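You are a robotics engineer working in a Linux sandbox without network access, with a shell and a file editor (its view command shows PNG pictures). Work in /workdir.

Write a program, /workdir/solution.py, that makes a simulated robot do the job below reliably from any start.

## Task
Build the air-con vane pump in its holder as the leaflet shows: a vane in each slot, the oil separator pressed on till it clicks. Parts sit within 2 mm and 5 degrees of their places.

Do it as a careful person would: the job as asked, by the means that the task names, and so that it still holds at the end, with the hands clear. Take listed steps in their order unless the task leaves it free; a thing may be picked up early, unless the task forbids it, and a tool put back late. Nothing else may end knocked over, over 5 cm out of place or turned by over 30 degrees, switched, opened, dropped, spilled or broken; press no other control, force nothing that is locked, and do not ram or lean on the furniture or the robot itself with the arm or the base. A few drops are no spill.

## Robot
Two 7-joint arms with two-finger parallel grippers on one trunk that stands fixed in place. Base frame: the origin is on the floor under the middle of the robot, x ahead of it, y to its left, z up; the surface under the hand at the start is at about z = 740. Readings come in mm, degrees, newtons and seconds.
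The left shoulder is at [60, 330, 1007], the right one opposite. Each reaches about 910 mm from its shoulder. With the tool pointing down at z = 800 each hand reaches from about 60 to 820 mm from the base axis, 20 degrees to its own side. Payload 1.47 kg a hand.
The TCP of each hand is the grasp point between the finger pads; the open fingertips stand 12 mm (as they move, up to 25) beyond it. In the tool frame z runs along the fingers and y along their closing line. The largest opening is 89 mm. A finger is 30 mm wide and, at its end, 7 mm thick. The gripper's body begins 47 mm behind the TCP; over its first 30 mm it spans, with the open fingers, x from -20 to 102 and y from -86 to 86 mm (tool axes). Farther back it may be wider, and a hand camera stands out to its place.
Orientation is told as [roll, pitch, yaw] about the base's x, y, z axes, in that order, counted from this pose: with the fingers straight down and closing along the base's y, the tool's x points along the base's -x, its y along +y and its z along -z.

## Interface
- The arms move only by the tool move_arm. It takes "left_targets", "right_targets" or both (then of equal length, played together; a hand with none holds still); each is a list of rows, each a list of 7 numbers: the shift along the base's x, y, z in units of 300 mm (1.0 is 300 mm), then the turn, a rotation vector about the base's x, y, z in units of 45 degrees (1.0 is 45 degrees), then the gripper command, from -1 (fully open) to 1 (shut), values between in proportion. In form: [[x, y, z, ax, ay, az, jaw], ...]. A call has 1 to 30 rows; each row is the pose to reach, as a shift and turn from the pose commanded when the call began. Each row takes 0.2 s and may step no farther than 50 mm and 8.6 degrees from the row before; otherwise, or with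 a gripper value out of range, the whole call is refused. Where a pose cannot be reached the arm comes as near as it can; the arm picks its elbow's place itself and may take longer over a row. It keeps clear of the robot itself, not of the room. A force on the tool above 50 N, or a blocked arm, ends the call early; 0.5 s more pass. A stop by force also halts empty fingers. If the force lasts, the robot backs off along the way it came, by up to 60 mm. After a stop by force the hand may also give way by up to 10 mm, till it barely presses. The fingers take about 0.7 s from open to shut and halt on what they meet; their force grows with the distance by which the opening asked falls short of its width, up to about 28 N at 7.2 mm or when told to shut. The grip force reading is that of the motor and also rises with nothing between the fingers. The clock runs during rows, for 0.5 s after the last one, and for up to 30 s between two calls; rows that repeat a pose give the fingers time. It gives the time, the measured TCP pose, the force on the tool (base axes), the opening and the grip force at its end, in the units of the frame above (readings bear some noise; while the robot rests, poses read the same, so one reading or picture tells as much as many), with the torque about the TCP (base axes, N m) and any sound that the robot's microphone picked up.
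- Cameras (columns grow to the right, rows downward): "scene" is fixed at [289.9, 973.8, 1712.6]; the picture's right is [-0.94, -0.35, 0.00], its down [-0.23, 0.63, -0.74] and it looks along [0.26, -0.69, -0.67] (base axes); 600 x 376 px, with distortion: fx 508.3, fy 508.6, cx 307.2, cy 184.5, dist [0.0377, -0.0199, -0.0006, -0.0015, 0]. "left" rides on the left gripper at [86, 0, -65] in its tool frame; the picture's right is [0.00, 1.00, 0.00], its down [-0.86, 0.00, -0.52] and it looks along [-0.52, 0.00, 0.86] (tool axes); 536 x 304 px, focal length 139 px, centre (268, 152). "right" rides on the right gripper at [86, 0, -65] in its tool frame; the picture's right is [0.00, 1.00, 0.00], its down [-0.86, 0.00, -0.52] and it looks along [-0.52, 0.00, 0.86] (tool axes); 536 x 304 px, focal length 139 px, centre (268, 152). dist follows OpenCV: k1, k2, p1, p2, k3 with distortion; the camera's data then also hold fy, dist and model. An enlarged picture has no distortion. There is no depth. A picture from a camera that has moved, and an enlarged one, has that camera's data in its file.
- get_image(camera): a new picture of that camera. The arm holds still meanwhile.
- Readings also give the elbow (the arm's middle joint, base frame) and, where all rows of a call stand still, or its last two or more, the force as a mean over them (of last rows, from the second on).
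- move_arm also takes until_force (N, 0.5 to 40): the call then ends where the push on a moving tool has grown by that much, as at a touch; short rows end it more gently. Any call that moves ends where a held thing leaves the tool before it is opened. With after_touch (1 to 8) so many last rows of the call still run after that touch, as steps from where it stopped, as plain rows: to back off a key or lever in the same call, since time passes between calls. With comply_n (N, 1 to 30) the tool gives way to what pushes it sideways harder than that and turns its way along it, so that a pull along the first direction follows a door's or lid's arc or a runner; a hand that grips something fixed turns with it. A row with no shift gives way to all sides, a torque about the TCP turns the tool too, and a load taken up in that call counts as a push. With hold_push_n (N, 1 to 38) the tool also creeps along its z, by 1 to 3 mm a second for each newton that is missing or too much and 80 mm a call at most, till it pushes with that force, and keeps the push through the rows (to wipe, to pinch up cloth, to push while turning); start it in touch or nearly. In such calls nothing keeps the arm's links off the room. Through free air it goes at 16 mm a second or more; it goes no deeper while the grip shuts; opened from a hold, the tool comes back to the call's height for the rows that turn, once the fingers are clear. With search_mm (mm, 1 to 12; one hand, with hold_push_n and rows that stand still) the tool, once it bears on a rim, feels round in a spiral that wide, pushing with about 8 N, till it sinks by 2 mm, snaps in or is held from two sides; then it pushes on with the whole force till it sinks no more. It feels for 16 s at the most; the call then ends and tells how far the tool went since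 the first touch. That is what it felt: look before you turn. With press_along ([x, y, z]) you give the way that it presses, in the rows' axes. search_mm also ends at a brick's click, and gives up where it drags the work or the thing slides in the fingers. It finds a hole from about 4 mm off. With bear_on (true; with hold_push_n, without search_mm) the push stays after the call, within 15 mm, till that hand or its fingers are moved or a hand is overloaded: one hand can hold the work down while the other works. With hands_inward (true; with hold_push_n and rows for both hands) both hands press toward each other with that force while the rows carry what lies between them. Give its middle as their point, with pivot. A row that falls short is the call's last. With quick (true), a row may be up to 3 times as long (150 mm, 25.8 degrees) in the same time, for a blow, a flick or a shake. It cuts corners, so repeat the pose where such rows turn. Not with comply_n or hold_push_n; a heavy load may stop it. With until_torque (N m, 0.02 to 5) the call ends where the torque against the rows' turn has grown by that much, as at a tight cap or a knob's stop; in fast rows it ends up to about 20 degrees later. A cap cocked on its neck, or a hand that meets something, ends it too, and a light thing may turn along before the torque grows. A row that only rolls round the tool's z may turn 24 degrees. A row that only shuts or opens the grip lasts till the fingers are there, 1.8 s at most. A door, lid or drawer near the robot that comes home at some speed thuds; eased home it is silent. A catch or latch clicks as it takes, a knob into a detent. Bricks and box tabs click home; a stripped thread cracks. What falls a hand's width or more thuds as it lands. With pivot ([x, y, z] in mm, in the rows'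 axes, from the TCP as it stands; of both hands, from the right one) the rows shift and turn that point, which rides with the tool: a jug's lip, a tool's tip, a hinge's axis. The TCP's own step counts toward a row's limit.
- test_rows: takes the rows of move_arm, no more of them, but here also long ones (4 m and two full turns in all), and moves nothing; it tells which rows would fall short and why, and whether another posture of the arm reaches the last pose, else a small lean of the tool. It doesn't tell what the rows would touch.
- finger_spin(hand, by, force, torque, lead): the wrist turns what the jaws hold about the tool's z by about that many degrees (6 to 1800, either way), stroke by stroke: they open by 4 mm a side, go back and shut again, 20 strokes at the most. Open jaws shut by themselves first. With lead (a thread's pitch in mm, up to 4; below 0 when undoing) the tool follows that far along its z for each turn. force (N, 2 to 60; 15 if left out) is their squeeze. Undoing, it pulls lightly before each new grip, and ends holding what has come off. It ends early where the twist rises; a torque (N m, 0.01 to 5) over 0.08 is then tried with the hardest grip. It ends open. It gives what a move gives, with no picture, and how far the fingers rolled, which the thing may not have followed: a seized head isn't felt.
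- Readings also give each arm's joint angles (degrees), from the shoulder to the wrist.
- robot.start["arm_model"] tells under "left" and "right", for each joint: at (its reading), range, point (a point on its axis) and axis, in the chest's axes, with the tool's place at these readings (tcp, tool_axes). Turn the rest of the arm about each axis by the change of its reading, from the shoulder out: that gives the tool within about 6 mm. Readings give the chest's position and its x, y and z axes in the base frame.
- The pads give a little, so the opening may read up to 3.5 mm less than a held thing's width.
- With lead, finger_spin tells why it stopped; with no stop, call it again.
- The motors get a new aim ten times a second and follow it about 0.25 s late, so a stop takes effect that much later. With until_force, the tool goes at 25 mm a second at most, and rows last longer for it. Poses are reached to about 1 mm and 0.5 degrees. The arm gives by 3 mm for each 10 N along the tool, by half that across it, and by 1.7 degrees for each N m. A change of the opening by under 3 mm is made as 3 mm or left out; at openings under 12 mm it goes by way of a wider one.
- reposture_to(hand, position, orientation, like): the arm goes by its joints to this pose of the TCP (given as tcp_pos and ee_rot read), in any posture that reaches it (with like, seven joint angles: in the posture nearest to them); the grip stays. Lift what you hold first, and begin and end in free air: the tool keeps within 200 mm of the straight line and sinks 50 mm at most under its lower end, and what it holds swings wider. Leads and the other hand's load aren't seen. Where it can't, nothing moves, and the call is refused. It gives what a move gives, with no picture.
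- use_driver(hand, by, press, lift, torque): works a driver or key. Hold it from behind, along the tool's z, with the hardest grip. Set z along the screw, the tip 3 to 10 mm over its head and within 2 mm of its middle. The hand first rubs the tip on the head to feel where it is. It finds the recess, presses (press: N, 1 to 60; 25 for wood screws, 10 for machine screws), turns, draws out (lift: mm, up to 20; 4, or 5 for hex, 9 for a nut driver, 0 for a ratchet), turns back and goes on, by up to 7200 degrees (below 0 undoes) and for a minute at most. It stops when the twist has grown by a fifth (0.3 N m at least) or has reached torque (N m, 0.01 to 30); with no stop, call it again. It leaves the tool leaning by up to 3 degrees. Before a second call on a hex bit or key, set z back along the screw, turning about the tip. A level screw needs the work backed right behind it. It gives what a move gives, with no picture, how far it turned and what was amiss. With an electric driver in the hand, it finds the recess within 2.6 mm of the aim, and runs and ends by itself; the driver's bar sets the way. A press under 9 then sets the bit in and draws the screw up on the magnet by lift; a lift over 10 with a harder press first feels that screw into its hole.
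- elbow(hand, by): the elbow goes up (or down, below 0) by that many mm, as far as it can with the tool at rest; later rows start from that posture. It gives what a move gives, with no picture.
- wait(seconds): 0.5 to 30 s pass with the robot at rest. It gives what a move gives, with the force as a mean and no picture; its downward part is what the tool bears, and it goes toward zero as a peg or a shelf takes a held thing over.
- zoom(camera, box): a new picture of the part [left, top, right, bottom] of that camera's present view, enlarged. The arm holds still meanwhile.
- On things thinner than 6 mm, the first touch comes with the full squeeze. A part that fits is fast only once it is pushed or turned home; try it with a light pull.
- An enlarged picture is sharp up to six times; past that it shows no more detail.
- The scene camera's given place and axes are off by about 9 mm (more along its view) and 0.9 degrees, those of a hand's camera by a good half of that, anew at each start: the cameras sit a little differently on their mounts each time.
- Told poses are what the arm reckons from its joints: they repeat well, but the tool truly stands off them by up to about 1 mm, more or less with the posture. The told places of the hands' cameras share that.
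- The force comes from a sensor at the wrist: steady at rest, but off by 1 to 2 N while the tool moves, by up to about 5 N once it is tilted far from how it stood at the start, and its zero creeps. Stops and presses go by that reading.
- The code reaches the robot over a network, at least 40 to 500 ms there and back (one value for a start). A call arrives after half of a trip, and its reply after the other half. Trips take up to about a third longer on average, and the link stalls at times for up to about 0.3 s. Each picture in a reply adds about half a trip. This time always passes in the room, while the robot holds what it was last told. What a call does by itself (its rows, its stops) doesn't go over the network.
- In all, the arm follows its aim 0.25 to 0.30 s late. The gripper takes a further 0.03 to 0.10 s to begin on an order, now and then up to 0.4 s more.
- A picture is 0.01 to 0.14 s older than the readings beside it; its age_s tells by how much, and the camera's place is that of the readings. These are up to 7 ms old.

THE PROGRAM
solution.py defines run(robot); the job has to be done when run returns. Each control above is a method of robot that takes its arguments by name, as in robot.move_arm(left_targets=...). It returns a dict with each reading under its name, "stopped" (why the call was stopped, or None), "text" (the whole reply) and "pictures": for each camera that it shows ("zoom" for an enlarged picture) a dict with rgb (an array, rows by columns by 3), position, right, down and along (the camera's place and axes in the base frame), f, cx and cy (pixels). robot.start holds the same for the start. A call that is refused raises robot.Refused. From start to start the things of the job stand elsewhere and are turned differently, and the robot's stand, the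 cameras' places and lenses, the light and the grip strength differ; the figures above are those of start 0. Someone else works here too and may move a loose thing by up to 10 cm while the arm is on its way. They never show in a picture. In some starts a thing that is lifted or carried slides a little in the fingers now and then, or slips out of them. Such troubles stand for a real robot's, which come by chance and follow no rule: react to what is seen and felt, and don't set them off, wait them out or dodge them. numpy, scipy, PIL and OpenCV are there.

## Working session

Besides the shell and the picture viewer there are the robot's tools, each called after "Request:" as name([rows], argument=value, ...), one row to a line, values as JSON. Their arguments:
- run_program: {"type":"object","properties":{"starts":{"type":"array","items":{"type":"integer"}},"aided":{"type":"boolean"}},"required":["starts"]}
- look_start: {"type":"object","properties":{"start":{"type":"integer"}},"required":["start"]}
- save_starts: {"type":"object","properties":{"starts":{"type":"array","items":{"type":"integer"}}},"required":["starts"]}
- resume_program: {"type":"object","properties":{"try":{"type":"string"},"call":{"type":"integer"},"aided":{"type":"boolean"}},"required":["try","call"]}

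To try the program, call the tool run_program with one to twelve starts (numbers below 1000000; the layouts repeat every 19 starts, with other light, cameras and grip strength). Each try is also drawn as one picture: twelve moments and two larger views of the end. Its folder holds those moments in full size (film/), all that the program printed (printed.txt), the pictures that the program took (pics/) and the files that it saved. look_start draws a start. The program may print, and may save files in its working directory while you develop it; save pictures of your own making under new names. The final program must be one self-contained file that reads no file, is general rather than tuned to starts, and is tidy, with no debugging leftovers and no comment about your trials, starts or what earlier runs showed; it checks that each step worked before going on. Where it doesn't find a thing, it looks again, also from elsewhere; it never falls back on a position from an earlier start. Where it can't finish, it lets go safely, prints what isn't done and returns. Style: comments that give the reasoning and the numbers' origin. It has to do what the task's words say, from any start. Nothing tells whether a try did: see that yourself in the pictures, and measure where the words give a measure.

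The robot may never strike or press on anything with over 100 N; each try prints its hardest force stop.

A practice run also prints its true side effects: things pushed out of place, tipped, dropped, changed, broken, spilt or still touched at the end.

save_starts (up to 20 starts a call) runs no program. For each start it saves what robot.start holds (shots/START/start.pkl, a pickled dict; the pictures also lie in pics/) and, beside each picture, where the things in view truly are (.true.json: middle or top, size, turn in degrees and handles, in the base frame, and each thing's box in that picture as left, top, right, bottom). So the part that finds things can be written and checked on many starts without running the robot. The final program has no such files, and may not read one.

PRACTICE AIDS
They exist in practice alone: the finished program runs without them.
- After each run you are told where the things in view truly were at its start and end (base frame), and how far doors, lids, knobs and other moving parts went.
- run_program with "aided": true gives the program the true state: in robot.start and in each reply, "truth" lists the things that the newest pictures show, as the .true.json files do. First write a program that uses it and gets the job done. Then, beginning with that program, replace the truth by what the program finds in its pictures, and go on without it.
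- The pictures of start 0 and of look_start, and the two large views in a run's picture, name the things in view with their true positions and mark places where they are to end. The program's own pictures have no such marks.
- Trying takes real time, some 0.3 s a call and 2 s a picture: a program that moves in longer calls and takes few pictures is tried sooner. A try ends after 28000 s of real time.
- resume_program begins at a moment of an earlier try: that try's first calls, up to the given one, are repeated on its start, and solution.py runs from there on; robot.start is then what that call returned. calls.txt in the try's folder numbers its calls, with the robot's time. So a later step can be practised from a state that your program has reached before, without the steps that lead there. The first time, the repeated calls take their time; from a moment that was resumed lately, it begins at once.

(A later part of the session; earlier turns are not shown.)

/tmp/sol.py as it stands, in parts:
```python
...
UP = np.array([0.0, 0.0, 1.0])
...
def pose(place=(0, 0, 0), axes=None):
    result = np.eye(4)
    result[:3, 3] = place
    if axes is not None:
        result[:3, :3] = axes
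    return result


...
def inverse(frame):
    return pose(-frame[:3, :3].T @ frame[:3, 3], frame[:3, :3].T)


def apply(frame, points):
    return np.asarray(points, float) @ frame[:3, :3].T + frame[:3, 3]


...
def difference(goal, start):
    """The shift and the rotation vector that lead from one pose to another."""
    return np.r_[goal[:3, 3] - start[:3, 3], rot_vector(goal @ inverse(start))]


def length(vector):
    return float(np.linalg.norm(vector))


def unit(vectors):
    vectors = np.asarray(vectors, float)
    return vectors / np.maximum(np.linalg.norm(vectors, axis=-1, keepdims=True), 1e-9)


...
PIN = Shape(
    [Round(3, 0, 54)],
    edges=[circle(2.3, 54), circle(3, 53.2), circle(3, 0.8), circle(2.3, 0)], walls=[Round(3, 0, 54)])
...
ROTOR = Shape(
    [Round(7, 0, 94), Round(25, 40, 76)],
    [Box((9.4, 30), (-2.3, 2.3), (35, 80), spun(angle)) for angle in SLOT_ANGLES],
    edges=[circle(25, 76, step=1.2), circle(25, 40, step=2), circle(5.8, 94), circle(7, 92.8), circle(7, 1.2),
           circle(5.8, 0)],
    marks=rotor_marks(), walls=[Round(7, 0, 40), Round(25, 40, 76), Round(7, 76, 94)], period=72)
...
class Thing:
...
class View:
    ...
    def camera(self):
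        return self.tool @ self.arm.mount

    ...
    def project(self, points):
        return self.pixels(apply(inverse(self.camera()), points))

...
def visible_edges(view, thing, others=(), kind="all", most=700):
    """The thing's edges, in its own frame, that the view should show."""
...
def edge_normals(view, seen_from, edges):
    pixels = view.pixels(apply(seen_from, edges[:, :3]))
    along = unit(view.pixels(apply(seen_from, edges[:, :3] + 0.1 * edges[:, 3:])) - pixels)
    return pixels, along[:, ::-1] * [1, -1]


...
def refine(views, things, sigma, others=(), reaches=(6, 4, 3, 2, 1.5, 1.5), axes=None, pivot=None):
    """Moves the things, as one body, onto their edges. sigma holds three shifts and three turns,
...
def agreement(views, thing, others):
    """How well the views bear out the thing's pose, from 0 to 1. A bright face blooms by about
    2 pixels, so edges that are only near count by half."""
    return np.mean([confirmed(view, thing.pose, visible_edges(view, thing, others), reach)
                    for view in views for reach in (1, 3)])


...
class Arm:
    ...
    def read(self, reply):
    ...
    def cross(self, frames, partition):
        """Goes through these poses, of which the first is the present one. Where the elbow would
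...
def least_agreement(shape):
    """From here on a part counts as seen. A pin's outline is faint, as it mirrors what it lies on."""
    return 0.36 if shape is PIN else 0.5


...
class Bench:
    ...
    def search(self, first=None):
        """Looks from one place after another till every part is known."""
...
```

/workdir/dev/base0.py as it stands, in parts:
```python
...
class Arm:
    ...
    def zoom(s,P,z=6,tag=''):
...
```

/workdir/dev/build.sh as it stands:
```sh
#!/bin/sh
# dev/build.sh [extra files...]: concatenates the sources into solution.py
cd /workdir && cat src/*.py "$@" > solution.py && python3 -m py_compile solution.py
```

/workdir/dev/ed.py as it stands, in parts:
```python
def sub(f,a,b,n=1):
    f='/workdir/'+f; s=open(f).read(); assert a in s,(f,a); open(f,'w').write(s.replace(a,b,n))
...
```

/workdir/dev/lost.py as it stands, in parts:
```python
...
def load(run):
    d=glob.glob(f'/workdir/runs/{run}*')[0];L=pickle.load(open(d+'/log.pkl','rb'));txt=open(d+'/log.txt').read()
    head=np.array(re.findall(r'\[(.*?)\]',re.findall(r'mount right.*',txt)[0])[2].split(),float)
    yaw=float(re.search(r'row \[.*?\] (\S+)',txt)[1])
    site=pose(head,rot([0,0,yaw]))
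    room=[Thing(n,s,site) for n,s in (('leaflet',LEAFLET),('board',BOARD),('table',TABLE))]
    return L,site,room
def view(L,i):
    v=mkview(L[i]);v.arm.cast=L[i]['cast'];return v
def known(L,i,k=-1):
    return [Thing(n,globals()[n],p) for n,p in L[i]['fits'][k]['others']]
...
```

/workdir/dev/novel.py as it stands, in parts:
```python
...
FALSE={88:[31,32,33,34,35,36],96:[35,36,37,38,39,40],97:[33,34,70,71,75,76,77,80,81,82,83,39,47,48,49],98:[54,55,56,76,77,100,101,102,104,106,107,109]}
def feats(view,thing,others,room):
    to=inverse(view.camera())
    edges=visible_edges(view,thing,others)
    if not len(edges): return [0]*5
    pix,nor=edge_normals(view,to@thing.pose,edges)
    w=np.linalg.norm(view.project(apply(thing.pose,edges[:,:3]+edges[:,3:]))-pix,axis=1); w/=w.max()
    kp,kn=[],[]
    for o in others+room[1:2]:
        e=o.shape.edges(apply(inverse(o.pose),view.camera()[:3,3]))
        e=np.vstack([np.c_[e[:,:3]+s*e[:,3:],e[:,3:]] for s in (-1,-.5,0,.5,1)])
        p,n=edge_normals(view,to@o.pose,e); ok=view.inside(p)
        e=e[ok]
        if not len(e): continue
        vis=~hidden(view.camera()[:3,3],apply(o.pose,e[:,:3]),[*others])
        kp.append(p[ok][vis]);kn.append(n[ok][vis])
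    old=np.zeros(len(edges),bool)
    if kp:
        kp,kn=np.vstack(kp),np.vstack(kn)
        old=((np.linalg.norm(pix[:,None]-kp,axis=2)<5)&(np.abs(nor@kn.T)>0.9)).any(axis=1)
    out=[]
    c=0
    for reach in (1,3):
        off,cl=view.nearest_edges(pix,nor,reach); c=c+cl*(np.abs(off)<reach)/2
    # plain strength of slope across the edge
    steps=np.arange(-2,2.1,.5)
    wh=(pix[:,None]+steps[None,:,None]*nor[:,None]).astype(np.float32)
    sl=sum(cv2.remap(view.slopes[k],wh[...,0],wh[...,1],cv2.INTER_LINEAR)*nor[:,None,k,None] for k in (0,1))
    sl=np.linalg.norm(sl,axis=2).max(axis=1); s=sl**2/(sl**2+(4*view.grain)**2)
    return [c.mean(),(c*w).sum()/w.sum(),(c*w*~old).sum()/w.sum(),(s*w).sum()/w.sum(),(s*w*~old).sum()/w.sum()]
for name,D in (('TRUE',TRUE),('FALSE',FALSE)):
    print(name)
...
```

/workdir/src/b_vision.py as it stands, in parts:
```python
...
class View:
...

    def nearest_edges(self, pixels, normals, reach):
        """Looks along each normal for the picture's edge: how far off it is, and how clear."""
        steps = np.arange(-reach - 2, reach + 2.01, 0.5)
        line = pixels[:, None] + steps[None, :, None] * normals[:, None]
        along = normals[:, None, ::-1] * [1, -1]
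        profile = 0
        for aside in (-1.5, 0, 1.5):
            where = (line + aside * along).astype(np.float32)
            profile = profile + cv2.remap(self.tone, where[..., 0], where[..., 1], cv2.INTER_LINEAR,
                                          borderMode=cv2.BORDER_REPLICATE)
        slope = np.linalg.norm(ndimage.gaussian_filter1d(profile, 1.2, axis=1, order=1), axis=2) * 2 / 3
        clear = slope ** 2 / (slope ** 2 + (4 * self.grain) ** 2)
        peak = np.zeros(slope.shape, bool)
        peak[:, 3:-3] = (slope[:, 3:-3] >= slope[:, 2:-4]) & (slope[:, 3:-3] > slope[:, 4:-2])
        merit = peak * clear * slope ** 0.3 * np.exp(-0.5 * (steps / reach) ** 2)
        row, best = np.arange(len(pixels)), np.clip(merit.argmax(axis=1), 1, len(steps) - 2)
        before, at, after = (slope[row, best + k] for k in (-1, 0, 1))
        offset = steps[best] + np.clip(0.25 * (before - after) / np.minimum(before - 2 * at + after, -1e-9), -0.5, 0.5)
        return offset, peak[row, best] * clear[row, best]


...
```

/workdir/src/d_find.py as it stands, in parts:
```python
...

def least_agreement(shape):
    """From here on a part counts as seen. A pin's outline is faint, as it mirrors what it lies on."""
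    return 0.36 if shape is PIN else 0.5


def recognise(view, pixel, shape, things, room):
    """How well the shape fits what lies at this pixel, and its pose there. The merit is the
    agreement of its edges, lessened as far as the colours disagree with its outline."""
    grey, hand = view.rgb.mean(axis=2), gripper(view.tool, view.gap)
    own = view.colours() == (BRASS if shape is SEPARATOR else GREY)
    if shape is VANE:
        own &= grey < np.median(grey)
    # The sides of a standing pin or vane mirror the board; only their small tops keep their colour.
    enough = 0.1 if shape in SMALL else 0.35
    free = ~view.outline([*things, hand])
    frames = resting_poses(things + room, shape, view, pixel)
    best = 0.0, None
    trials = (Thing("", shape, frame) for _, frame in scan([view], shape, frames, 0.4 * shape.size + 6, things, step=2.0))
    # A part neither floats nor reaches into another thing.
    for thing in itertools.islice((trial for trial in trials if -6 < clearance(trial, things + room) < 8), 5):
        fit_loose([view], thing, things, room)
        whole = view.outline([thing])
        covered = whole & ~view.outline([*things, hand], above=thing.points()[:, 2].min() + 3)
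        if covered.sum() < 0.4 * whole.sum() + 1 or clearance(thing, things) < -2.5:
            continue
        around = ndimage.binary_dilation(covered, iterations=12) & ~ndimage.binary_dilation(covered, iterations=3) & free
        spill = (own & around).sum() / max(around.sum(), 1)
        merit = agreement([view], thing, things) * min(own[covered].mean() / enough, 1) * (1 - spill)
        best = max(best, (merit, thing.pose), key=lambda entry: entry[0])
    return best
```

View /workdir/dev/a.png

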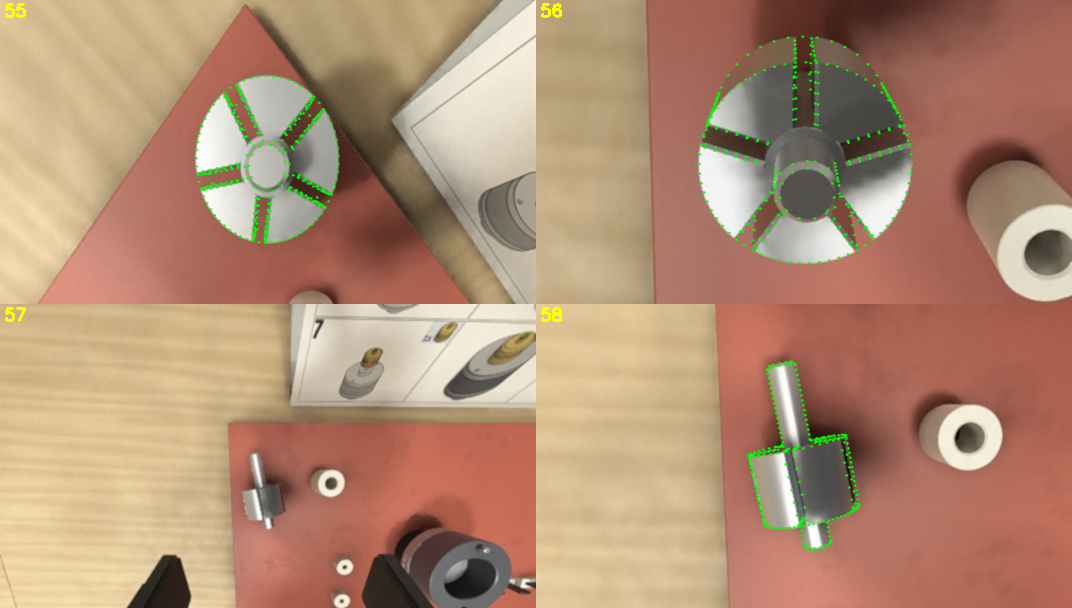

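```bash
cd /workdir; awk '$1>=298 && $1<=309' runs/022_start106/joints.txt | cut -c1-110; grep -B4 -A3 "gripped rotor 0.00" runs/017_start66/log.txt | cut -c1-200; c=$(grep "gripped rotor 0.00" runs/017_start66/log.txt | head -1| sed 's/.* c\([0-9]*\) .*/\1/'); awk -v c=$c '$1>=c-10 && $1<=c' runs/017_start66/joints.txt | cut -c1-200
```

```text
298 move_arm [790, 263, 915] [12, 46, -10, 65, 6, 54, 4] [302, 288, 1176] [400, -380, 961] [14, -26, -20, 141,
299 wait [790, 263, 915] [12, 46, -10, 65, 6, 54, 4] [302, 288, 1176] [400, -380, 961] [14, -26, -20, 141, -9,
301 move_arm [790, 263, 915] [12, 46, -10, 65, 6, 54, 4] [302, 288, 1176] [400, -380, 961] [14, -26, -20, 141,
302 move_arm [790, 263, 885] [12, 47, -10, 68, 6, 50, 4] [306, 287, 1170] [400, -380, 960] [14, -26, -20, 141,
303 move_arm [791, 263, 860] [12, 48, -10, 69, 7, 47, 4] [310, 286, 1162] [400, -380, 961] [14, -26, -20, 141,
304 move_arm [790, 264, 860] [12, 48, -10, 69, 7, 47, 4] [309, 286, 1164] [400, -380, 961] [14, -26, -20, 141,
305 move_arm [791, 263, 859] [12, 49, -9, 68, 7, 48, 3] [312, 288, 1160] [400, -380, 960] [14, -26, -20, 141, 
306 move_arm [790, 264, 860] [12, 48, -9, 70, 7, 46, 4] [309, 287, 1165] [400, -380, 961] [14, -26, -20, 141, 
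307 move_arm [790, 264, 860] [12, 48, -9, 70, 7, 46, 4] [309, 287, 1164] [400, -380, 961] [14, -26, -20, 141, 
308 wait [790, 264, 860] [12, 48, -9, 70, 7, 46, 4] [309, 287, 1164] [400, -380, 961] [14, -26, -20, 141, -9, 
309 move_arm [790, 264, 860] [12, 48, -9, 70, 7, 46, 4] [309, 287, 1164] [400, -380, 961] [14, -26, -20, 141, 
[337s c223 v39] inspect cylinder [-0.14  0.13  0.04 -0.01 -0.02  0.47] 0.80
[341s c226 v40] measure rotor [824.62 345.65 751.16] [ 0.    0.   53.67] 0.68
[341s c226 v40] plan rotor left [  0.19  -0.19 107.09] 24.00 0 14
[346s c229 v41] measure rotor [823.39 346.55 751.08] [-0.   -0.   53.95] 0.58
[357s c237 v41] gripped rotor 0.00 14 [-0.5 -0.1  0.1]
[358s c238 v41] TROUBLE the fingers didn't shut on the rotor
[366s c245 v43] patch [724.32 323.84 780.  ] 1373 (0.74 [724.39 320.89 777.22] 90.00 ['rotor'])
[372s c248 v44] measure rotor [703.63 277.83 777.23] [ -82.51  -73.66 -103.77] 0.69
227 move_arm [824, 346, 914] [-2, 47, 3, 66, -8, 44, 13] [309, 336, 1169] [450, -199, 959] [9, -11, 9, 130, 2, 61, 17] [56, -323, 1305]
228 wait [824, 346, 914] [-2, 47, 3, 66, -8, 44, 13] [309, 336, 1170] [450, -199, 959] [9, -11, 9, 130, 2, 61, 17] [56, -323, 1305]
230 move_arm [824, 346, 914] [-2, 47, 3, 66, -8, 44, 13] [309, 336, 1170] [450, -199, 959] [9, -11, 9, 130, 2, 61, 17] [56, -323, 1305]
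231 move_arm [824, 347, 884] [-2, 48, 2, 68, -8, 40, 13] [314, 337, 1163] [450, -200, 959] [9, -11, 9, 130, 2, 61, 17] [56, -323, 1305]
232 move_arm [823, 346, 858] [-2, 50, 2, 70, -8, 37, 14] [318, 336, 1155] [450, -199, 959] [9, -11, 9, 130, 2, 61, 17] [56, -323, 1305]
233 move_arm [824, 346, 858] [-2, 50, 2, 70, -8, 37, 14] [318, 336, 1155] [450, -199, 959] [9, -11, 9, 130, 2, 61, 17] [56, -323, 1305]
234 move_arm [824, 348, 858] [-2, 50, 2, 69, -8, 37, 14] [319, 338, 1154] [450, -199, 959] [9, -11, 9, 130, 2, 61, 17] [56, -323, 1305]
235 move_arm [823, 346, 858] [-2, 50, 2, 69, -8, 38, 13] [319, 337, 1154] [450, -199, 959] [9, -11, 9, 130, 2, 61, 17] [56, -323, 1305]
236 move_arm [823, 346, 858] [-2, 50, 2, 70, -8, 37, 14] [318, 336, 1155] [450, -199, 959] [9, -11, 9, 130, 2, 61, 17] [56, -323, 1305]
237 wait [823, 346, 858] [-2, 50, 2, 70, -8, 37, 14] [318, 336, 1155] [450, -199, 959] [9, -11, 9, 130, 2, 61, 17] [56, -323, 1305]
```

```bash
cd /workdir; cat > dev/rotz.py <<'EOF'
exec(open('/workdir/dev/lost.py').read().split("if __name__")[0])
for d in sorted(glob.glob('/workdir/runs/0[12]*')):
    run=d.split('/')[-1]
    if int(run[:3])<16: continue
    txt=open(d+'/log.txt').read()
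    m=re.search(r"plan rotor (\w+) \[.*?\] (\S+) 0 14\n.* v(\d+)\] measure rotor.*\n(?:.*#.*\n)*.*gripped rotor (\S+)",txt)
    if not m: continue
    L=pickle.load(open(d+'/log.pkl','rb'));i=int(m[3]);v=view(L,i);f=L[i]['fits'][-1]
    t=Thing('',ROTOR,f['after']);o=known(L,i)
    fr,sh=refine([v],[t],[3,3,4,0,0,1],o)
    sh0=60,330*(1 if m[1]=='left' else -1)
    print(run,m[1],m[2],'gap',m[4],'reach %.0f'%length(t.pose[:2,3]-sh0),'z %.1f'%t.pose[2,3],difference(fr,t.pose)[:3],'%.2f %.2f'%(f['share'],sh))
EOF
python3 dev/rotz.py | sort -k7n
```

```text
018_start80 left 0.00 gap 13.90 reach 507 z 738.9 [ 0.61 -0.05  1.3 ] 0.62 0.69
021_start99 left 0.00 gap 13.90 reach 507 z 740.1 [0.2  0.01 0.38] 0.73 0.72
022_start99 left 0.00 gap 13.90 reach 507 z 740.0 [0.18 0.01 0.33] 0.77 0.76
020_start92 left 0.00 gap 13.90 reach 552 z 752.1 [ 0.21 -0.16  0.52] 0.71 0.68
022_start102 right 0.00 gap 14.00 reach 573 z 752.2 [0.34 0.26 1.06] 0.63 0.68
021_start83 right 0.00 gap 14.00 reach 574 z 752.0 [0.13 0.08 0.33] 0.66 0.66
020_start103 right 0.00 gap 13.60 reach 575 z 752.1 [0.05 0.24 0.44] 0.74 0.74
020_start93 left 0.00 gap 14.00 reach 605 z 752.0 [0.17 0.28 1.01] 0.64 0.74
020_start100 right 0.00 gap 14.00 reach 611 z 740.0 [0.18 0.13 0.67] 0.60 0.60
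020_start94 left 0.00 gap 14.00 reach 643 z 752.0 [ 0.13 -0.56  1.07] 0.71 0.72
022_start105 right 8.00 gap 14.00 reach 645 z 752.2 [0.2  0.12 0.55] 0.65 0.66
020_start101 left 0.00 gap 13.60 reach 651 z 752.2 [ 0.38 -0.28  0.86] 0.74 0.74
016_start70 left 0.00 gap 14.00 reach 655 z 750.9 [ 0.78 -0.05  1.94] 0.48 0.69
017_start70 left 0.00 gap 14.00 reach 655 z 750.9 [0.87 0.07 2.13] 0.45 0.68
020_start89 left 0.00 gap 13.90 reach 656 z 752.1 [0.47 0.04 1.06] 0.69 0.77
020_start88 left 8.00 gap 13.70 reach 684 z 752.2 [ 0.28 -0.11  0.8 ] 0.82 0.80
022_start88 left 8.00 gap 13.70 reach 684 z 752.2 [ 0.26 -0.12  0.76] 0.77 0.78
017_start69 left 8.00 gap 13.60 reach 685 z 752.1 [ 0.18 -0.07  0.65] 0.65 0.68
018_start78 left 8.00 gap 13.60 reach 704 z 750.9 [ 0.48 -0.07  1.76] 0.56 0.65
020_start90 left 16.00 gap 13.90 reach 714 z 752.1 [ 0.06 -0.08  0.3 ] 0.80 0.78
022_start106 left 16.00 gap 0.00 reach 733 z 751.7 [0.25 0.03 0.94] 0.65 0.66
017_start72 right 16.00 gap 13.70 reach 736 z 750.9 [ 0.41 -0.01  1.84] 0.58 0.79
020_start91 right 16.00 gap 13.60 reach 737 z 752.1 [0.27 0.05 0.91] 0.65 0.70
018_start79 left 16.00 gap 14.00 reach 745 z 750.9 [ 0.31 -0.17  2.18] 0.48 0.67
021_start98 left 16.00 gap 14.00 reach 746 z 751.9 [ 0.14 -0.01  1.04] 0.56 0.60
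016_start66 left 24.00 gap 14.10 reach 763 z 751.1 [0.46 0.13 1.91] 0.61 0.72
017_start66 left 24.00 gap 0.00 reach 764 z 751.1 [0.33 0.07 1.68] 0.58 0.70
018_start85 left 24.00 gap 14.00 reach 765 z 751.1 [0.2  0.09 1.19] 0.67 0.75
017_start58 left 32.00 gap 14.10 reach 788 z 750.7 [0.38 0.13 1.95] 0.56 0.67
018_start77 left 32.00 gap 14.10 reach 789 z 750.8 [ 0.12 -0.02  2.24] 0.48 0.61
021_start96 left 32.00 gap 14.00 reach 789 z 752.0 [-0.03  0.03  1.52] 0.55 0.65
022_start96 left 32.00 gap 14.00 reach 789 z 752.0 [ 0.04 -0.07  1.19] 0.57 0.69
```

```bash
cd /workdir; cat > solution.py <<'EOF'
import numpy as np
def run(robot):
    r=robot.start
    print(r['left_tcp_pos'],r['left_ee_rot'],r['left_finger_gap'])
    jaw=1-2*28/88.8
    z=r['left_tcp_pos'][2]
    for goal in (868,864,862,861,860,859,858,857,856,855,854):
        r=robot.move_arm(left_targets=[[0,0,(goal-z)/300*k/4,0,0,0,jaw] for k in (1,2,3,4)]); z=goal
        p=robot.zoom(camera='left',box=[200,80,336,200])
        t=[(t['centre'],t.get('turn')) for t in p['truth']['things'] if 'rotor' in t['name']] if isinstance(p['truth'],dict) else [{k:v for k,v in t.items() if k not in('name','box','size')} for t in p['truth'] if 'rotor' in t['name']]
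        print(r['left_tcp_pos'],r['left_force'],t)
EOF
grep "row\|mount" runs/022_start106/log.txt | head -3
```

```text
[60s c38 v12] mount left [-8.06 -4.63  2.67] [-0.22  0.04  0.2 ] [646.94  39.46 798.04] 0.04 0.77 [-0.01  0.03]
[97s c64 v22] mount right [-6.39  3.59  5.81] [ 0.26 -0.22 -0.22] [647.04  41.09 797.61] -1.02 0.78 [-0.02  0.02]
[102s c67 v23] row [ 2.43 -0.49  0.    0.    0.    0.25] -0.77 0.66
```

Request:
resume_program(try="022_start106", call=302, aided=true)

```text
start 106: the program ran to its end; ended at 516 s after 22 calls; force stops 0; side effects: none; picture: runs/023_start106/film.png
truly, at the start (base frame, mm): dowel pin middle [577.0, 155.0, 779.0], turned -90.0 degrees; dowel pin middle [632.0, 155.0, 779.0], turned -90.0 degrees; oval-bore cylinder middle [536.0, 260.0, 770.0], turned 117.0 degrees; slotted rotor middle [790.0, 264.0, 799.0], turned 145.0 degrees; sliding vane middle [597.0, -60.0, 770.0], turned -90.0 degrees; sliding vane middle [597.0, -98.0, 770.0], turned -90.0 degrees; sliding vane middle [597.0, -136.0, 770.0], turned -90.0 degrees; sliding vane middle [597.0, -174.0, 770.0], turned -90.0 degrees; sliding vane middle [597.0, -212.0, 770.0], turned -90.0 degrees; compressor rear plate middle [678.0, -246.0, 763.0], turned -123.0 degrees; oil separator middle [541.0, 44.0, 770.0], turned 111.0 degrees
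truly, at the end (base frame, mm): oval-bore cylinder middle [648.0, 40.0, 816.0], turned 89.0 degrees; slotted rotor middle [741.0, 272.0, 777.0], turned 101.0 degrees; sliding vane middle [597.0, -60.0, 770.0], turned -90.0 degrees; sliding vane middle [597.0, -98.0, 770.0], turned -90.0 degrees; sliding vane middle [597.0, -136.0, 770.0], turned -90.0 degrees; sliding vane middle [597.0, -174.0, 770.0], turned -90.0 degrees; sliding vane middle [597.0, -212.0, 770.0], turned -90.0 degrees; compressor rear plate middle [678.0, -246.0, 763.0], turned -123.0 degrees; oil separator middle [541.0, 44.0, 770.0], turned 111.0 degrees; red work board middle [677.0, 40.0, 766.0], turned -90.0 degrees; compressor front head middle [648.0, 40.0, 776.0], turned -91.0 degrees; vane pump leaflet middle [944.0, 25.0, 873.0], turned -90.0 degrees
[789.9, 263.5, 884.7] [-0.2, 16.0, -178.6] 27.6
[790.6, 263.1, 868.8] [1.1, -0.8, 0.6] [{'centre': [741.0, 272.0, 777.0], 'yaw': 101.0, 'tilt': 90, 'foot_top_z': [744.0, 810.0]}]
[790.6, 263.3, 864.6] [1.0, -0.8, 0.8] [{'centre': [741.0, 272.0, 777.0], 'yaw': 101.0, 'tilt': 90, 'foot_top_z': [744.0, 810.0]}]
[790.4, 263.2, 862.2] [1.0, -0.7, 0.7] [{'centre': [741.0, 272.0, 777.0], 'yaw': 101.0, 'tilt': 90, 'foot_top_z': [744.0, 810.0]}]
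[790.6, 263.2, 861.4] [1.1, -0.8, 0.6] [{'centre': [741.0, 272.0, 777.0], 'yaw': 101.0, 'tilt': 90, 'foot_top_z': [744.0, 810.0]}]
[790.4, 263.2, 860.0] [1.1, -1.0, 0.7] [{'centre': [741.0, 272.0, 777.0], 'yaw': 101.0, 'tilt': 90, 'foot_top_z': [744.0, 810.0]}]
[790.5, 263.3, 859.4] [1.1, -1.0, 0.6] [{'centre': [741.0, 272.0, 777.0], 'yaw': 101.0, 'tilt': 90, 'foot_top_z': [744.0, 810.0]}]
[790.7, 263.4, 858.1] [0.9, -0.8, 0.5] [{'centre': [741.0, 272.0, 777.0], 'yaw': 101.0, 'tilt': 90, 'foot_top_z': [744.0, 810.0]}]
[790.6, 263.3, 857.4] [1.0, -1.0, 0.6] [{'centre': [741.0, 272.0, 777.0], 'yaw': 101.0, 'tilt': 90, 'foot_top_z': [744.0, 810.0]}]
[790.5, 263.4, 856.3] [1.0, -0.9, 0.6] [{'centre': [741.0, 272.0, 777.0], 'yaw': 101.0, 'tilt': 90, 'foot_top_z': [744.0, 810.0]}]
[790.5, 263.2, 855.4] [1.1, -0.9, 0.5] [{'centre': [741.0, 272.0, 777.0], 'yaw': 101.0, 'tilt': 90, 'foot_top_z': [744.0, 810.0]}]
[790.7, 263.4, 854.4] [1.0, -0.9, 0.6] [{'centre': [741.0, 272.0, 777.0], 'yaw': 101.0, 'tilt': 90, 'foot_top_z': [744.0, 810.0]}]
```

```bash
cd /workdir; cat > solution.py <<'EOF'
import numpy as np
def run(robot):
    r=robot.start
    print(r['left_tcp_pos'],r['left_ee_rot'],r['left_finger_gap'])
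    z=r['left_tcp_pos'][2]
    def show(r):
        p=robot.zoom(camera='left',box=[150,60,386,240])
        t=[{k:v for k,v in t.items() if k not in('name','box','size')} for t in p['truth'] if 'rotor' in t['name']]
        print(r['time'],r['left_tcp_pos'],r['left_finger_gap'],r['left_force'],t)
    show(r)
    jaw=1-2*28/88.8
    show(robot.move_arm(left_targets=[[0,0,0,0,0,0,jaw]]))
    for goal in (905,895,885,880,875,870,865,862,860,859,858,857,856,855):
        r=robot.move_arm(left_targets=[[0,0,(goal-z)/300*k/4,0,0,0,jaw] for k in (1,2,3,4)]); z=goal
        show(r)
EOF
```

```text
(no output)
```

Request:
resume_program(try="022_start106", call=300, aided=true)

```text
start 106: the program ran to its end; ended at 519 s after 31 calls; force stops 0; side effects: none; picture: runs/024_start106/film.png
truly, at the start (base frame, mm): dowel pin middle [577.0, 155.0, 779.0], turned -90.0 degrees; dowel pin middle [632.0, 155.0, 779.0], turned -90.0 degrees; oval-bore cylinder middle [536.0, 260.0, 770.0], turned 117.0 degrees; slotted rotor middle [790.0, 264.0, 799.0], turned 145.0 degrees; sliding vane middle [597.0, -60.0, 770.0], turned -90.0 degrees; sliding vane middle [597.0, -98.0, 770.0], turned -90.0 degrees; sliding vane middle [597.0, -136.0, 770.0], turned -90.0 degrees; sliding vane middle [597.0, -174.0, 770.0], turned -90.0 degrees; sliding vane middle [597.0, -212.0, 770.0], turned -90.0 degrees; compressor rear plate middle [678.0, -246.0, 763.0], turned -123.0 degrees; oil separator middle [541.0, 44.0, 770.0], turned 111.0 degrees
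truly, at the end (base frame, mm): oval-bore cylinder middle [648.0, 40.0, 816.0], turned 89.0 degrees; slotted rotor middle [741.0, 272.0, 777.0], turned 101.0 degrees; sliding vane middle [597.0, -60.0, 770.0], turned -90.0 degrees; sliding vane middle [597.0, -98.0, 770.0], turned -90.0 degrees; sliding vane middle [597.0, -136.0, 770.0], turned -90.0 degrees; sliding vane middle [597.0, -174.0, 770.0], turned -90.0 degrees; sliding vane middle [597.0, -212.0, 770.0], turned -90.0 degrees; compressor rear plate middle [678.0, -246.0, 763.0], turned -123.0 degrees; oil separator middle [541.0, 44.0, 770.0], turned 111.0 degrees; red work board middle [677.0, 40.0, 766.0], turned -90.0 degrees; compressor front head middle [648.0, 40.0, 776.0], turned -91.0 degrees; vane pump leaflet middle [944.0, 25.0, 873.0], turned -90.0 degrees
[789.9, 263.4, 915.0] [-0.2, 16.0, -178.6] 88.8
493.0 [789.9, 263.4, 915.0] 88.8 [1.0, -0.8, 0.6] [{'centre': [790.0, 264.0, 799.0], 'yaw': 145.0, 'tilt': 0, 'foot_top_z': [752.0, 846.0]}]
494.8 [789.9, 263.4, 915.0] 27.6 [1.0, -0.8, 0.4] [{'centre': [790.0, 264.0, 799.0], 'yaw': 145.0, 'tilt': 0, 'foot_top_z': [752.0, 846.0]}]
496.5 [789.9, 263.6, 904.7] 27.6 [0.9, -0.9, 0.5] [{'centre': [723.0, 264.0, 790.0], 'yaw': 45.0, 'tilt': 137, 'foot_top_z': [733.0, 848.0]}]
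498.2 [790.3, 263.7, 894.8] 27.6 [1.0, -0.9, 0.7] [{'centre': [741.0, 272.0, 777.0], 'yaw': 101.0, 'tilt': 90, 'foot_top_z': [744.0, 810.0]}]
499.9 [790.6, 263.8, 885.0] 27.6 [0.9, -0.9, 0.6] [{'centre': [741.0, 272.0, 777.0], 'yaw': 101.0, 'tilt': 90, 'foot_top_z': [744.0, 810.0]}]
501.6 [790.3, 263.9, 880.3] 27.6 [1.0, -0.9, 0.8] [{'centre': [741.0, 272.0, 777.0], 'yaw': 101.0, 'tilt': 90, 'foot_top_z': [744.0, 810.0]}]
503.4 [790.6, 264.0, 875.1] 27.6 [1.1, -0.7, 0.8] [{'centre': [741.0, 272.0, 777.0], 'yaw': 101.0, 'tilt': 90, 'foot_top_z': [744.0, 810.0]}]
505.1 [790.3, 263.5, 870.2] 27.6 [1.0, -0.9, 0.7] [{'centre': [741.0, 272.0, 777.0], 'yaw': 101.0, 'tilt': 90, 'foot_top_z': [744.0, 810.0]}]
506.8 [790.8, 263.4, 865.1] 27.6 [1.1, -1.0, 0.6] [{'centre': [741.0, 272.0, 777.0], 'yaw': 101.0, 'tilt': 90, 'foot_top_z': [744.0, 810.0]}]
508.5 [790.8, 263.5, 862.2] 27.6 [1.0, -0.8, 0.4] [{'centre': [741.0, 272.0, 777.0], 'yaw': 101.0, 'tilt': 90, 'foot_top_z': [744.0, 810.0]}]
510.2 [790.7, 263.8, 860.2] 27.6 [1.1, -0.7, 0.6] [{'centre': [741.0, 272.0, 777.0], 'yaw': 101.0, 'tilt': 90, 'foot_top_z': [744.0, 810.0]}]
512.0 [790.7, 263.6, 859.2] 27.6 [1.1, -0.8, 0.5] [{'centre': [741.0, 272.0, 777.0], 'yaw': 101.0, 'tilt': 90, 'foot_top_z': [744.0, 810.0]}]
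513.7 [790.8, 263.8, 858.0] 27.6 [1.0, -0.8, 0.6] [{'centre': [741.0, 272.0, 777.0], 'yaw': 101.0, 'tilt': 90, 'foot_top_z': [744.0, 810.0]}]
515.4 [790.8, 263.8, 857.3] 27.6 [0.8, -0.7, 0.6] [{'centre': [741.0, 272.0, 777.0], 'yaw': 101.0, 'tilt': 90, 'foot_top_z': [744.0, 810.0]}]
517.1 [790.8, 263.6, 856.3] 27.6 [1.1, -0.8, 0.6] [{'centre': [741.0, 272.0, 777.0], 'yaw': 101.0, 'tilt': 90, 'foot_top_z': [744.0, 810.0]}]
518.9 [790.8, 263.6, 855.1] 27.6 [1.0, -0.7, 0.7] [{'centre': [741.0, 272.0, 777.0], 'yaw': 101.0, 'tilt': 90, 'foot_top_z': [744.0, 810.0]}]
```

```bash
cd /workdir; dev/build.sh; rm -rf src_v5; cp -r src src_v5; cat dev/ed.py
python3 - <<'EOF'
exec(open('/workdir/dev/ed.py').read())
sub(D,'''def least_agreement(shape):
    """From here on a part counts as seen. A pin's outline is faint, as it mirrors what it lies on."""
    return 0.36 if shape is PIN else 0.5
''','''def pin_flanks(view, pin, others):
    """How clearly the fainter flank of a pin shows, from 0 to 1. The rim of a larger part looks
    much like a pin, so an edge doesn't count within 5 pixels of one that a known thing has."""
    edges = visible_edges(view, pin, others)
    edges = edges[np.abs(edges[:, 5]) > 0.9]
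    to_camera = inverse(view.camera())
    pixels, normals = edge_normals(view, to_camera @ pin.pose, edges)
    new = np.ones(len(edges), bool)
    for thing in others:
        known, across = edge_normals(view, to_camera @ thing.pose, visible_edges(view, thing, others, most=2000))
        between = pixels[:, None] - known
        new &= ~((np.abs((between * across).sum(axis=2)) < 5) & (np.linalg.norm(between, axis=2) < 10)
                 & (np.abs(normals @ across.T) > 0.9)).any(axis=1)
    shown = view.edge_strength(pixels, normals) * new
    left = np.cross(edges[:, :2], apply(inverse(pin.pose), view.camera()[:3, 3])[:2]) > 0
    return min(shown[side].sum() / max(side.sum(), 15) for side in (left, ~left))


def evidence(views, part, others):
    """Over 0.5 where the views show the loose part. A pin mirrors what it lies on, so its outline
    is less sharp than the gleam along its back: it needs less agreement, but both of its flanks."""
    share = agreement(views, part, others)
    if part.shape is PIN:
        return min(share + 0.14, max(pin_flanks(view, part, others) for view in views) - 0.08 + 0.0 * share)
    return share
''')
sub(B,'''    def nearest_edges(self, pixels''','''    def edge_strength(self, pixels, normals):
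        """From 0 to 1: the steepest slope along each normal, within 2 pixels."""
        line = (pixels[:, None] + np.arange(-2, 2.1, 0.5)[:, None] * normals[:, None]).astype(np.float32)
        slope = sum(cv2.remap(self.slopes[k], line[..., 0], line[..., 1], cv2.INTER_LINEAR) * normals[:, None, k, None]
                    for k in (0, 1))
        slope = np.linalg.norm(slope, axis=2).max(axis=1)
        return slope ** 2 / (slope ** 2 + (4 * self.grain) ** 2)

    def nearest_edges(self, pixels''')
EOF
cat > dev/novel3.py <<'EOF'
s=open('/workdir/dev/novel.py').read()
a=s.index('def feats');b=s.index("for name,D in")
exec(s[:a]+'''def feats(view,thing,others,room):
    t0=time.time()
    return [agreement([view],thing,others),pin_flanks(view,thing,others),time.time()-t0]
'''+s[b:])
EOF
python3 dev/novel3.py 2>&1 | tail -70
```

```text
def sub(f,a,b,n=1):
    f='/workdir/'+f; s=open(f).read(); assert a in s,(f,a); open(f,'w').write(s.replace(a,b,n))
def between(f,a,b,new):
    f='/workdir/'+f; s=open(f).read(); i=s.index(a); j=s.index(b,i) if b else len(s); open(f,'w').write(s[:i]+new+s[j:])
A,B,C,D,P,F,G=['src/'+n+'.py' for n in 'a_geometry b_vision c_arm d_find e_plan f_bench g_job'.split()]
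/tmp/sol.py:1038: DeprecationWarning: Arrays of 2-dimensional vectors are deprecated. Use arrays of 3-dimensional vectors instead. (deprecated in NumPy 2.0)
  left = np.cross(edges[:, :2], apply(inverse(pin.pose), view.camera()[:3, 3])[:2]) > 0
TRUE
88 39 patch [0.87 0.79 0.08]
Traceback (most recent call last):
  File "/workdir/dev/novel3.py", line 3, in <module>
    exec(s[:a]+'''def feats(view,thing,others,room):
    ~~~~^^^^^^^^^^^^^^^^^^^^^^^^^^^^^^^^^^^^^^^^^^^^
  File "<string>", line 19, in <module>
  File "<string>", line 7, in feats
  File "/tmp/sol.py", line 1037, in pin_flanks
    shown = view.edge_strength(pixels, normals) * new
            ~~~~~~~~~~~~~~~~~~^^^^^^^^^^^^^^^^^
  File "/tmp/sol.py", line 461, in edge_strength
    slope = sum(cv2.remap(self.slopes[k], line[..., 0], line[..., 1], cv2.INTER_LINEAR) * normals[:, None, k, None]
  File "/tmp/sol.py", line 461, in <genexpr>
    slope = sum(cv2.remap(self.slopes[k], line[..., 0], line[..., 1], cv2.INTER_LINEAR) * normals[:, None, k, None]
                ~~~~~~~~~^^^^^^^^^^^^^^^^^^^^^^^^^^^^^^^^^^^^^^^^^^^^^^^^^^^^^^^^^^^^^^
cv2.error: OpenCV(4.12.0) /io/opencv/modules/imgproc/src/imgwarp.cpp:1703: error: (-215:Assertion failed) !_map1.empty() in function 'remap'
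```

```bash
cd /workdir; python3 - <<'EOF'
exec(open('/workdir/dev/ed.py').read())
between(D,'def pin_flanks','def recognise','''def pin_flanks(view, pin, others):
    """How clearly the fainter flank of a pin shows, from 0 to 1. The rim of a larger part looks
    much like a pin, so an edge doesn't count within 5 pixels of one that a known thing has."""
    edges, to_camera = visible_edges(view, pin, others), inverse(view.camera())
    if not len(edges):
        return 0.0
    pixels, normals = edge_normals(view, to_camera @ pin.pose, edges)
    shown = view.edge_strength(pixels, normals)
    for thing in others:
        known, across = edge_normals(view, to_camera @ thing.pose, visible_edges(view, thing, others, most=2000))
        between = pixels[:, None] - known
        shown *= ~((np.abs((between * across).sum(axis=2)) < 5) & (np.linalg.norm(between, axis=2) < 9)
                   & (np.abs(normals @ across.T) > 0.9)).any(axis=1)
    foot, top = view.project(apply(pin.pose, [0 * UP, 2 * PIN.middle]))
    aside = unit(top - foot)[::-1] * [1, -1]
    # Each sample counts by the length that it has in the picture.
    weight = np.linalg.norm(view.project(apply(pin.pose, edges[:, :3] + edges[:, 3:])) - pixels, axis=1)
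    weight *= np.abs(normals @ aside) > 0.7
    left = (pixels - foot) @ aside > 0
    return min(shown[side] @ weight[side] / max(weight[side].sum(), 0.25 * weight.sum(), 1) for side in (left, ~left))


def evidence(view, part, others):
    """Over 0.5 where the view shows the loose part. A pin mirrors what it lies on, so its outline is
    less sharp than the gleam along its back: it needs less agreement, but both of its flanks."""
    share = agreement([view], part, others)
    if part.shape is PIN:
        return share + 0.14 if pin_flanks(view, part, others) > 0.57 else 0.0
    return share


''')
EOF
python3 dev/novel3.py 2>&1 | awk '{printf "%s | ", $0} NR%3==0{print ""}'
```

```text
TRUE | 88 39 patch [0.87 0.92 0.07] | 88 40 meas  [0.88 0.96 0.04] | 
88 41 meas  [0.9  0.94 0.07] | 96 43 patch [0.72 0.92 0.06] | 99 40 patch [0.93 0.97 0.06] | 
99 41 meas  [0.93 0.97 0.05] | 99 42 meas  [0.94 0.96 0.06] | 102 35 patch [0.51 0.52 0.05] | 
102 36 meas  [0.88 0.92 0.05] | 102 37 meas  [0.83 0.91 0.05] | 105 33 patch [0.47 0.63 0.05] | 
105 34 meas  [0.53 0.74 0.05] | 105 35 meas  [0.85 0.94 0.05] | 105 38 patch [0.58 0.78 0.06] | 
105 39 meas  [0.88 0.96 0.06] | 105 40 meas  [0.83 0.93 0.05] | 106 39 patch [0.49 0.81 0.06] | 
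106 40 meas  [0.43 0.7  0.06] | 106 41 meas  [0.82 0.95 0.05] | FALSE | 
88 31 meas  [0.45 0.08 0.06] | 88 32 meas  [0.5  0.36 0.06] | 88 33 meas  [0.35 0.13 0.07] | 
88 34 meas  [0.4  0.11 0.06] | 88 35 meas  [0.34 0.17 0.06] | 88 36 meas  [0.3  0.17 0.06] | 
96 35 meas  [0.48 0.28 0.06] | 96 36 meas  [0.62 0.45 0.06] | 96 37 meas  [0.4  0.14 0.07] | 
96 38 meas  [0.48 0.34 0.06] | 96 39 meas  [0.61 0.4  0.07] | 96 40 meas  [0.27 0.16 0.06] | 
97 33 patch [0.42 0.36 0.09] | 97 34 meas  [0.17 0.32 0.07] | 97 70 patch [0.38 0.34 0.12] | 
97 71 meas  [0.31 0.25 0.09] | 97 75 patch [0.48 0.35 0.06] | 97 76 meas  [0.45 0.42 0.05] | 
97 77 meas  [0.31 0.37 0.05] | 97 80 patch [0.56 0.94 0.05] | 97 81 meas  [0.59 0.55 0.05] | 
97 82 meas  [0.42 0.15 0.06] | 97 83 meas  [0.69 0.   0.04] | 97 39 patch [0.73 0.94 0.06] | 
97 47 patch [0.71 0.94 0.06] | 97 48 meas  [0.42 0.49 0.05] | 97 49 meas  [0.24 0.28 0.05] | 
98 54 patch [0.55 0.21 0.06] | 98 55 meas  [0.4  0.29 0.06] | 98 56 meas  [0.29 0.22 0.07] | 
98 76 patch [0.54 0.27 0.06] | 98 77 meas  [0.29 0.26 0.07] | 98 100 patch [0.52 0.53 0.06] | 
98 101 meas  [0.68 0.   0.06] | 98 102 meas  [0.62 0.23 0.07] | 98 104 meas  [0.5  0.   0.06] | 
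98 106 meas  [0.57 0.44 0.06] | 98 107 meas  [0.56 0.   0.06] | 98 109 meas  [0.6  0.32 0.07] | 
```

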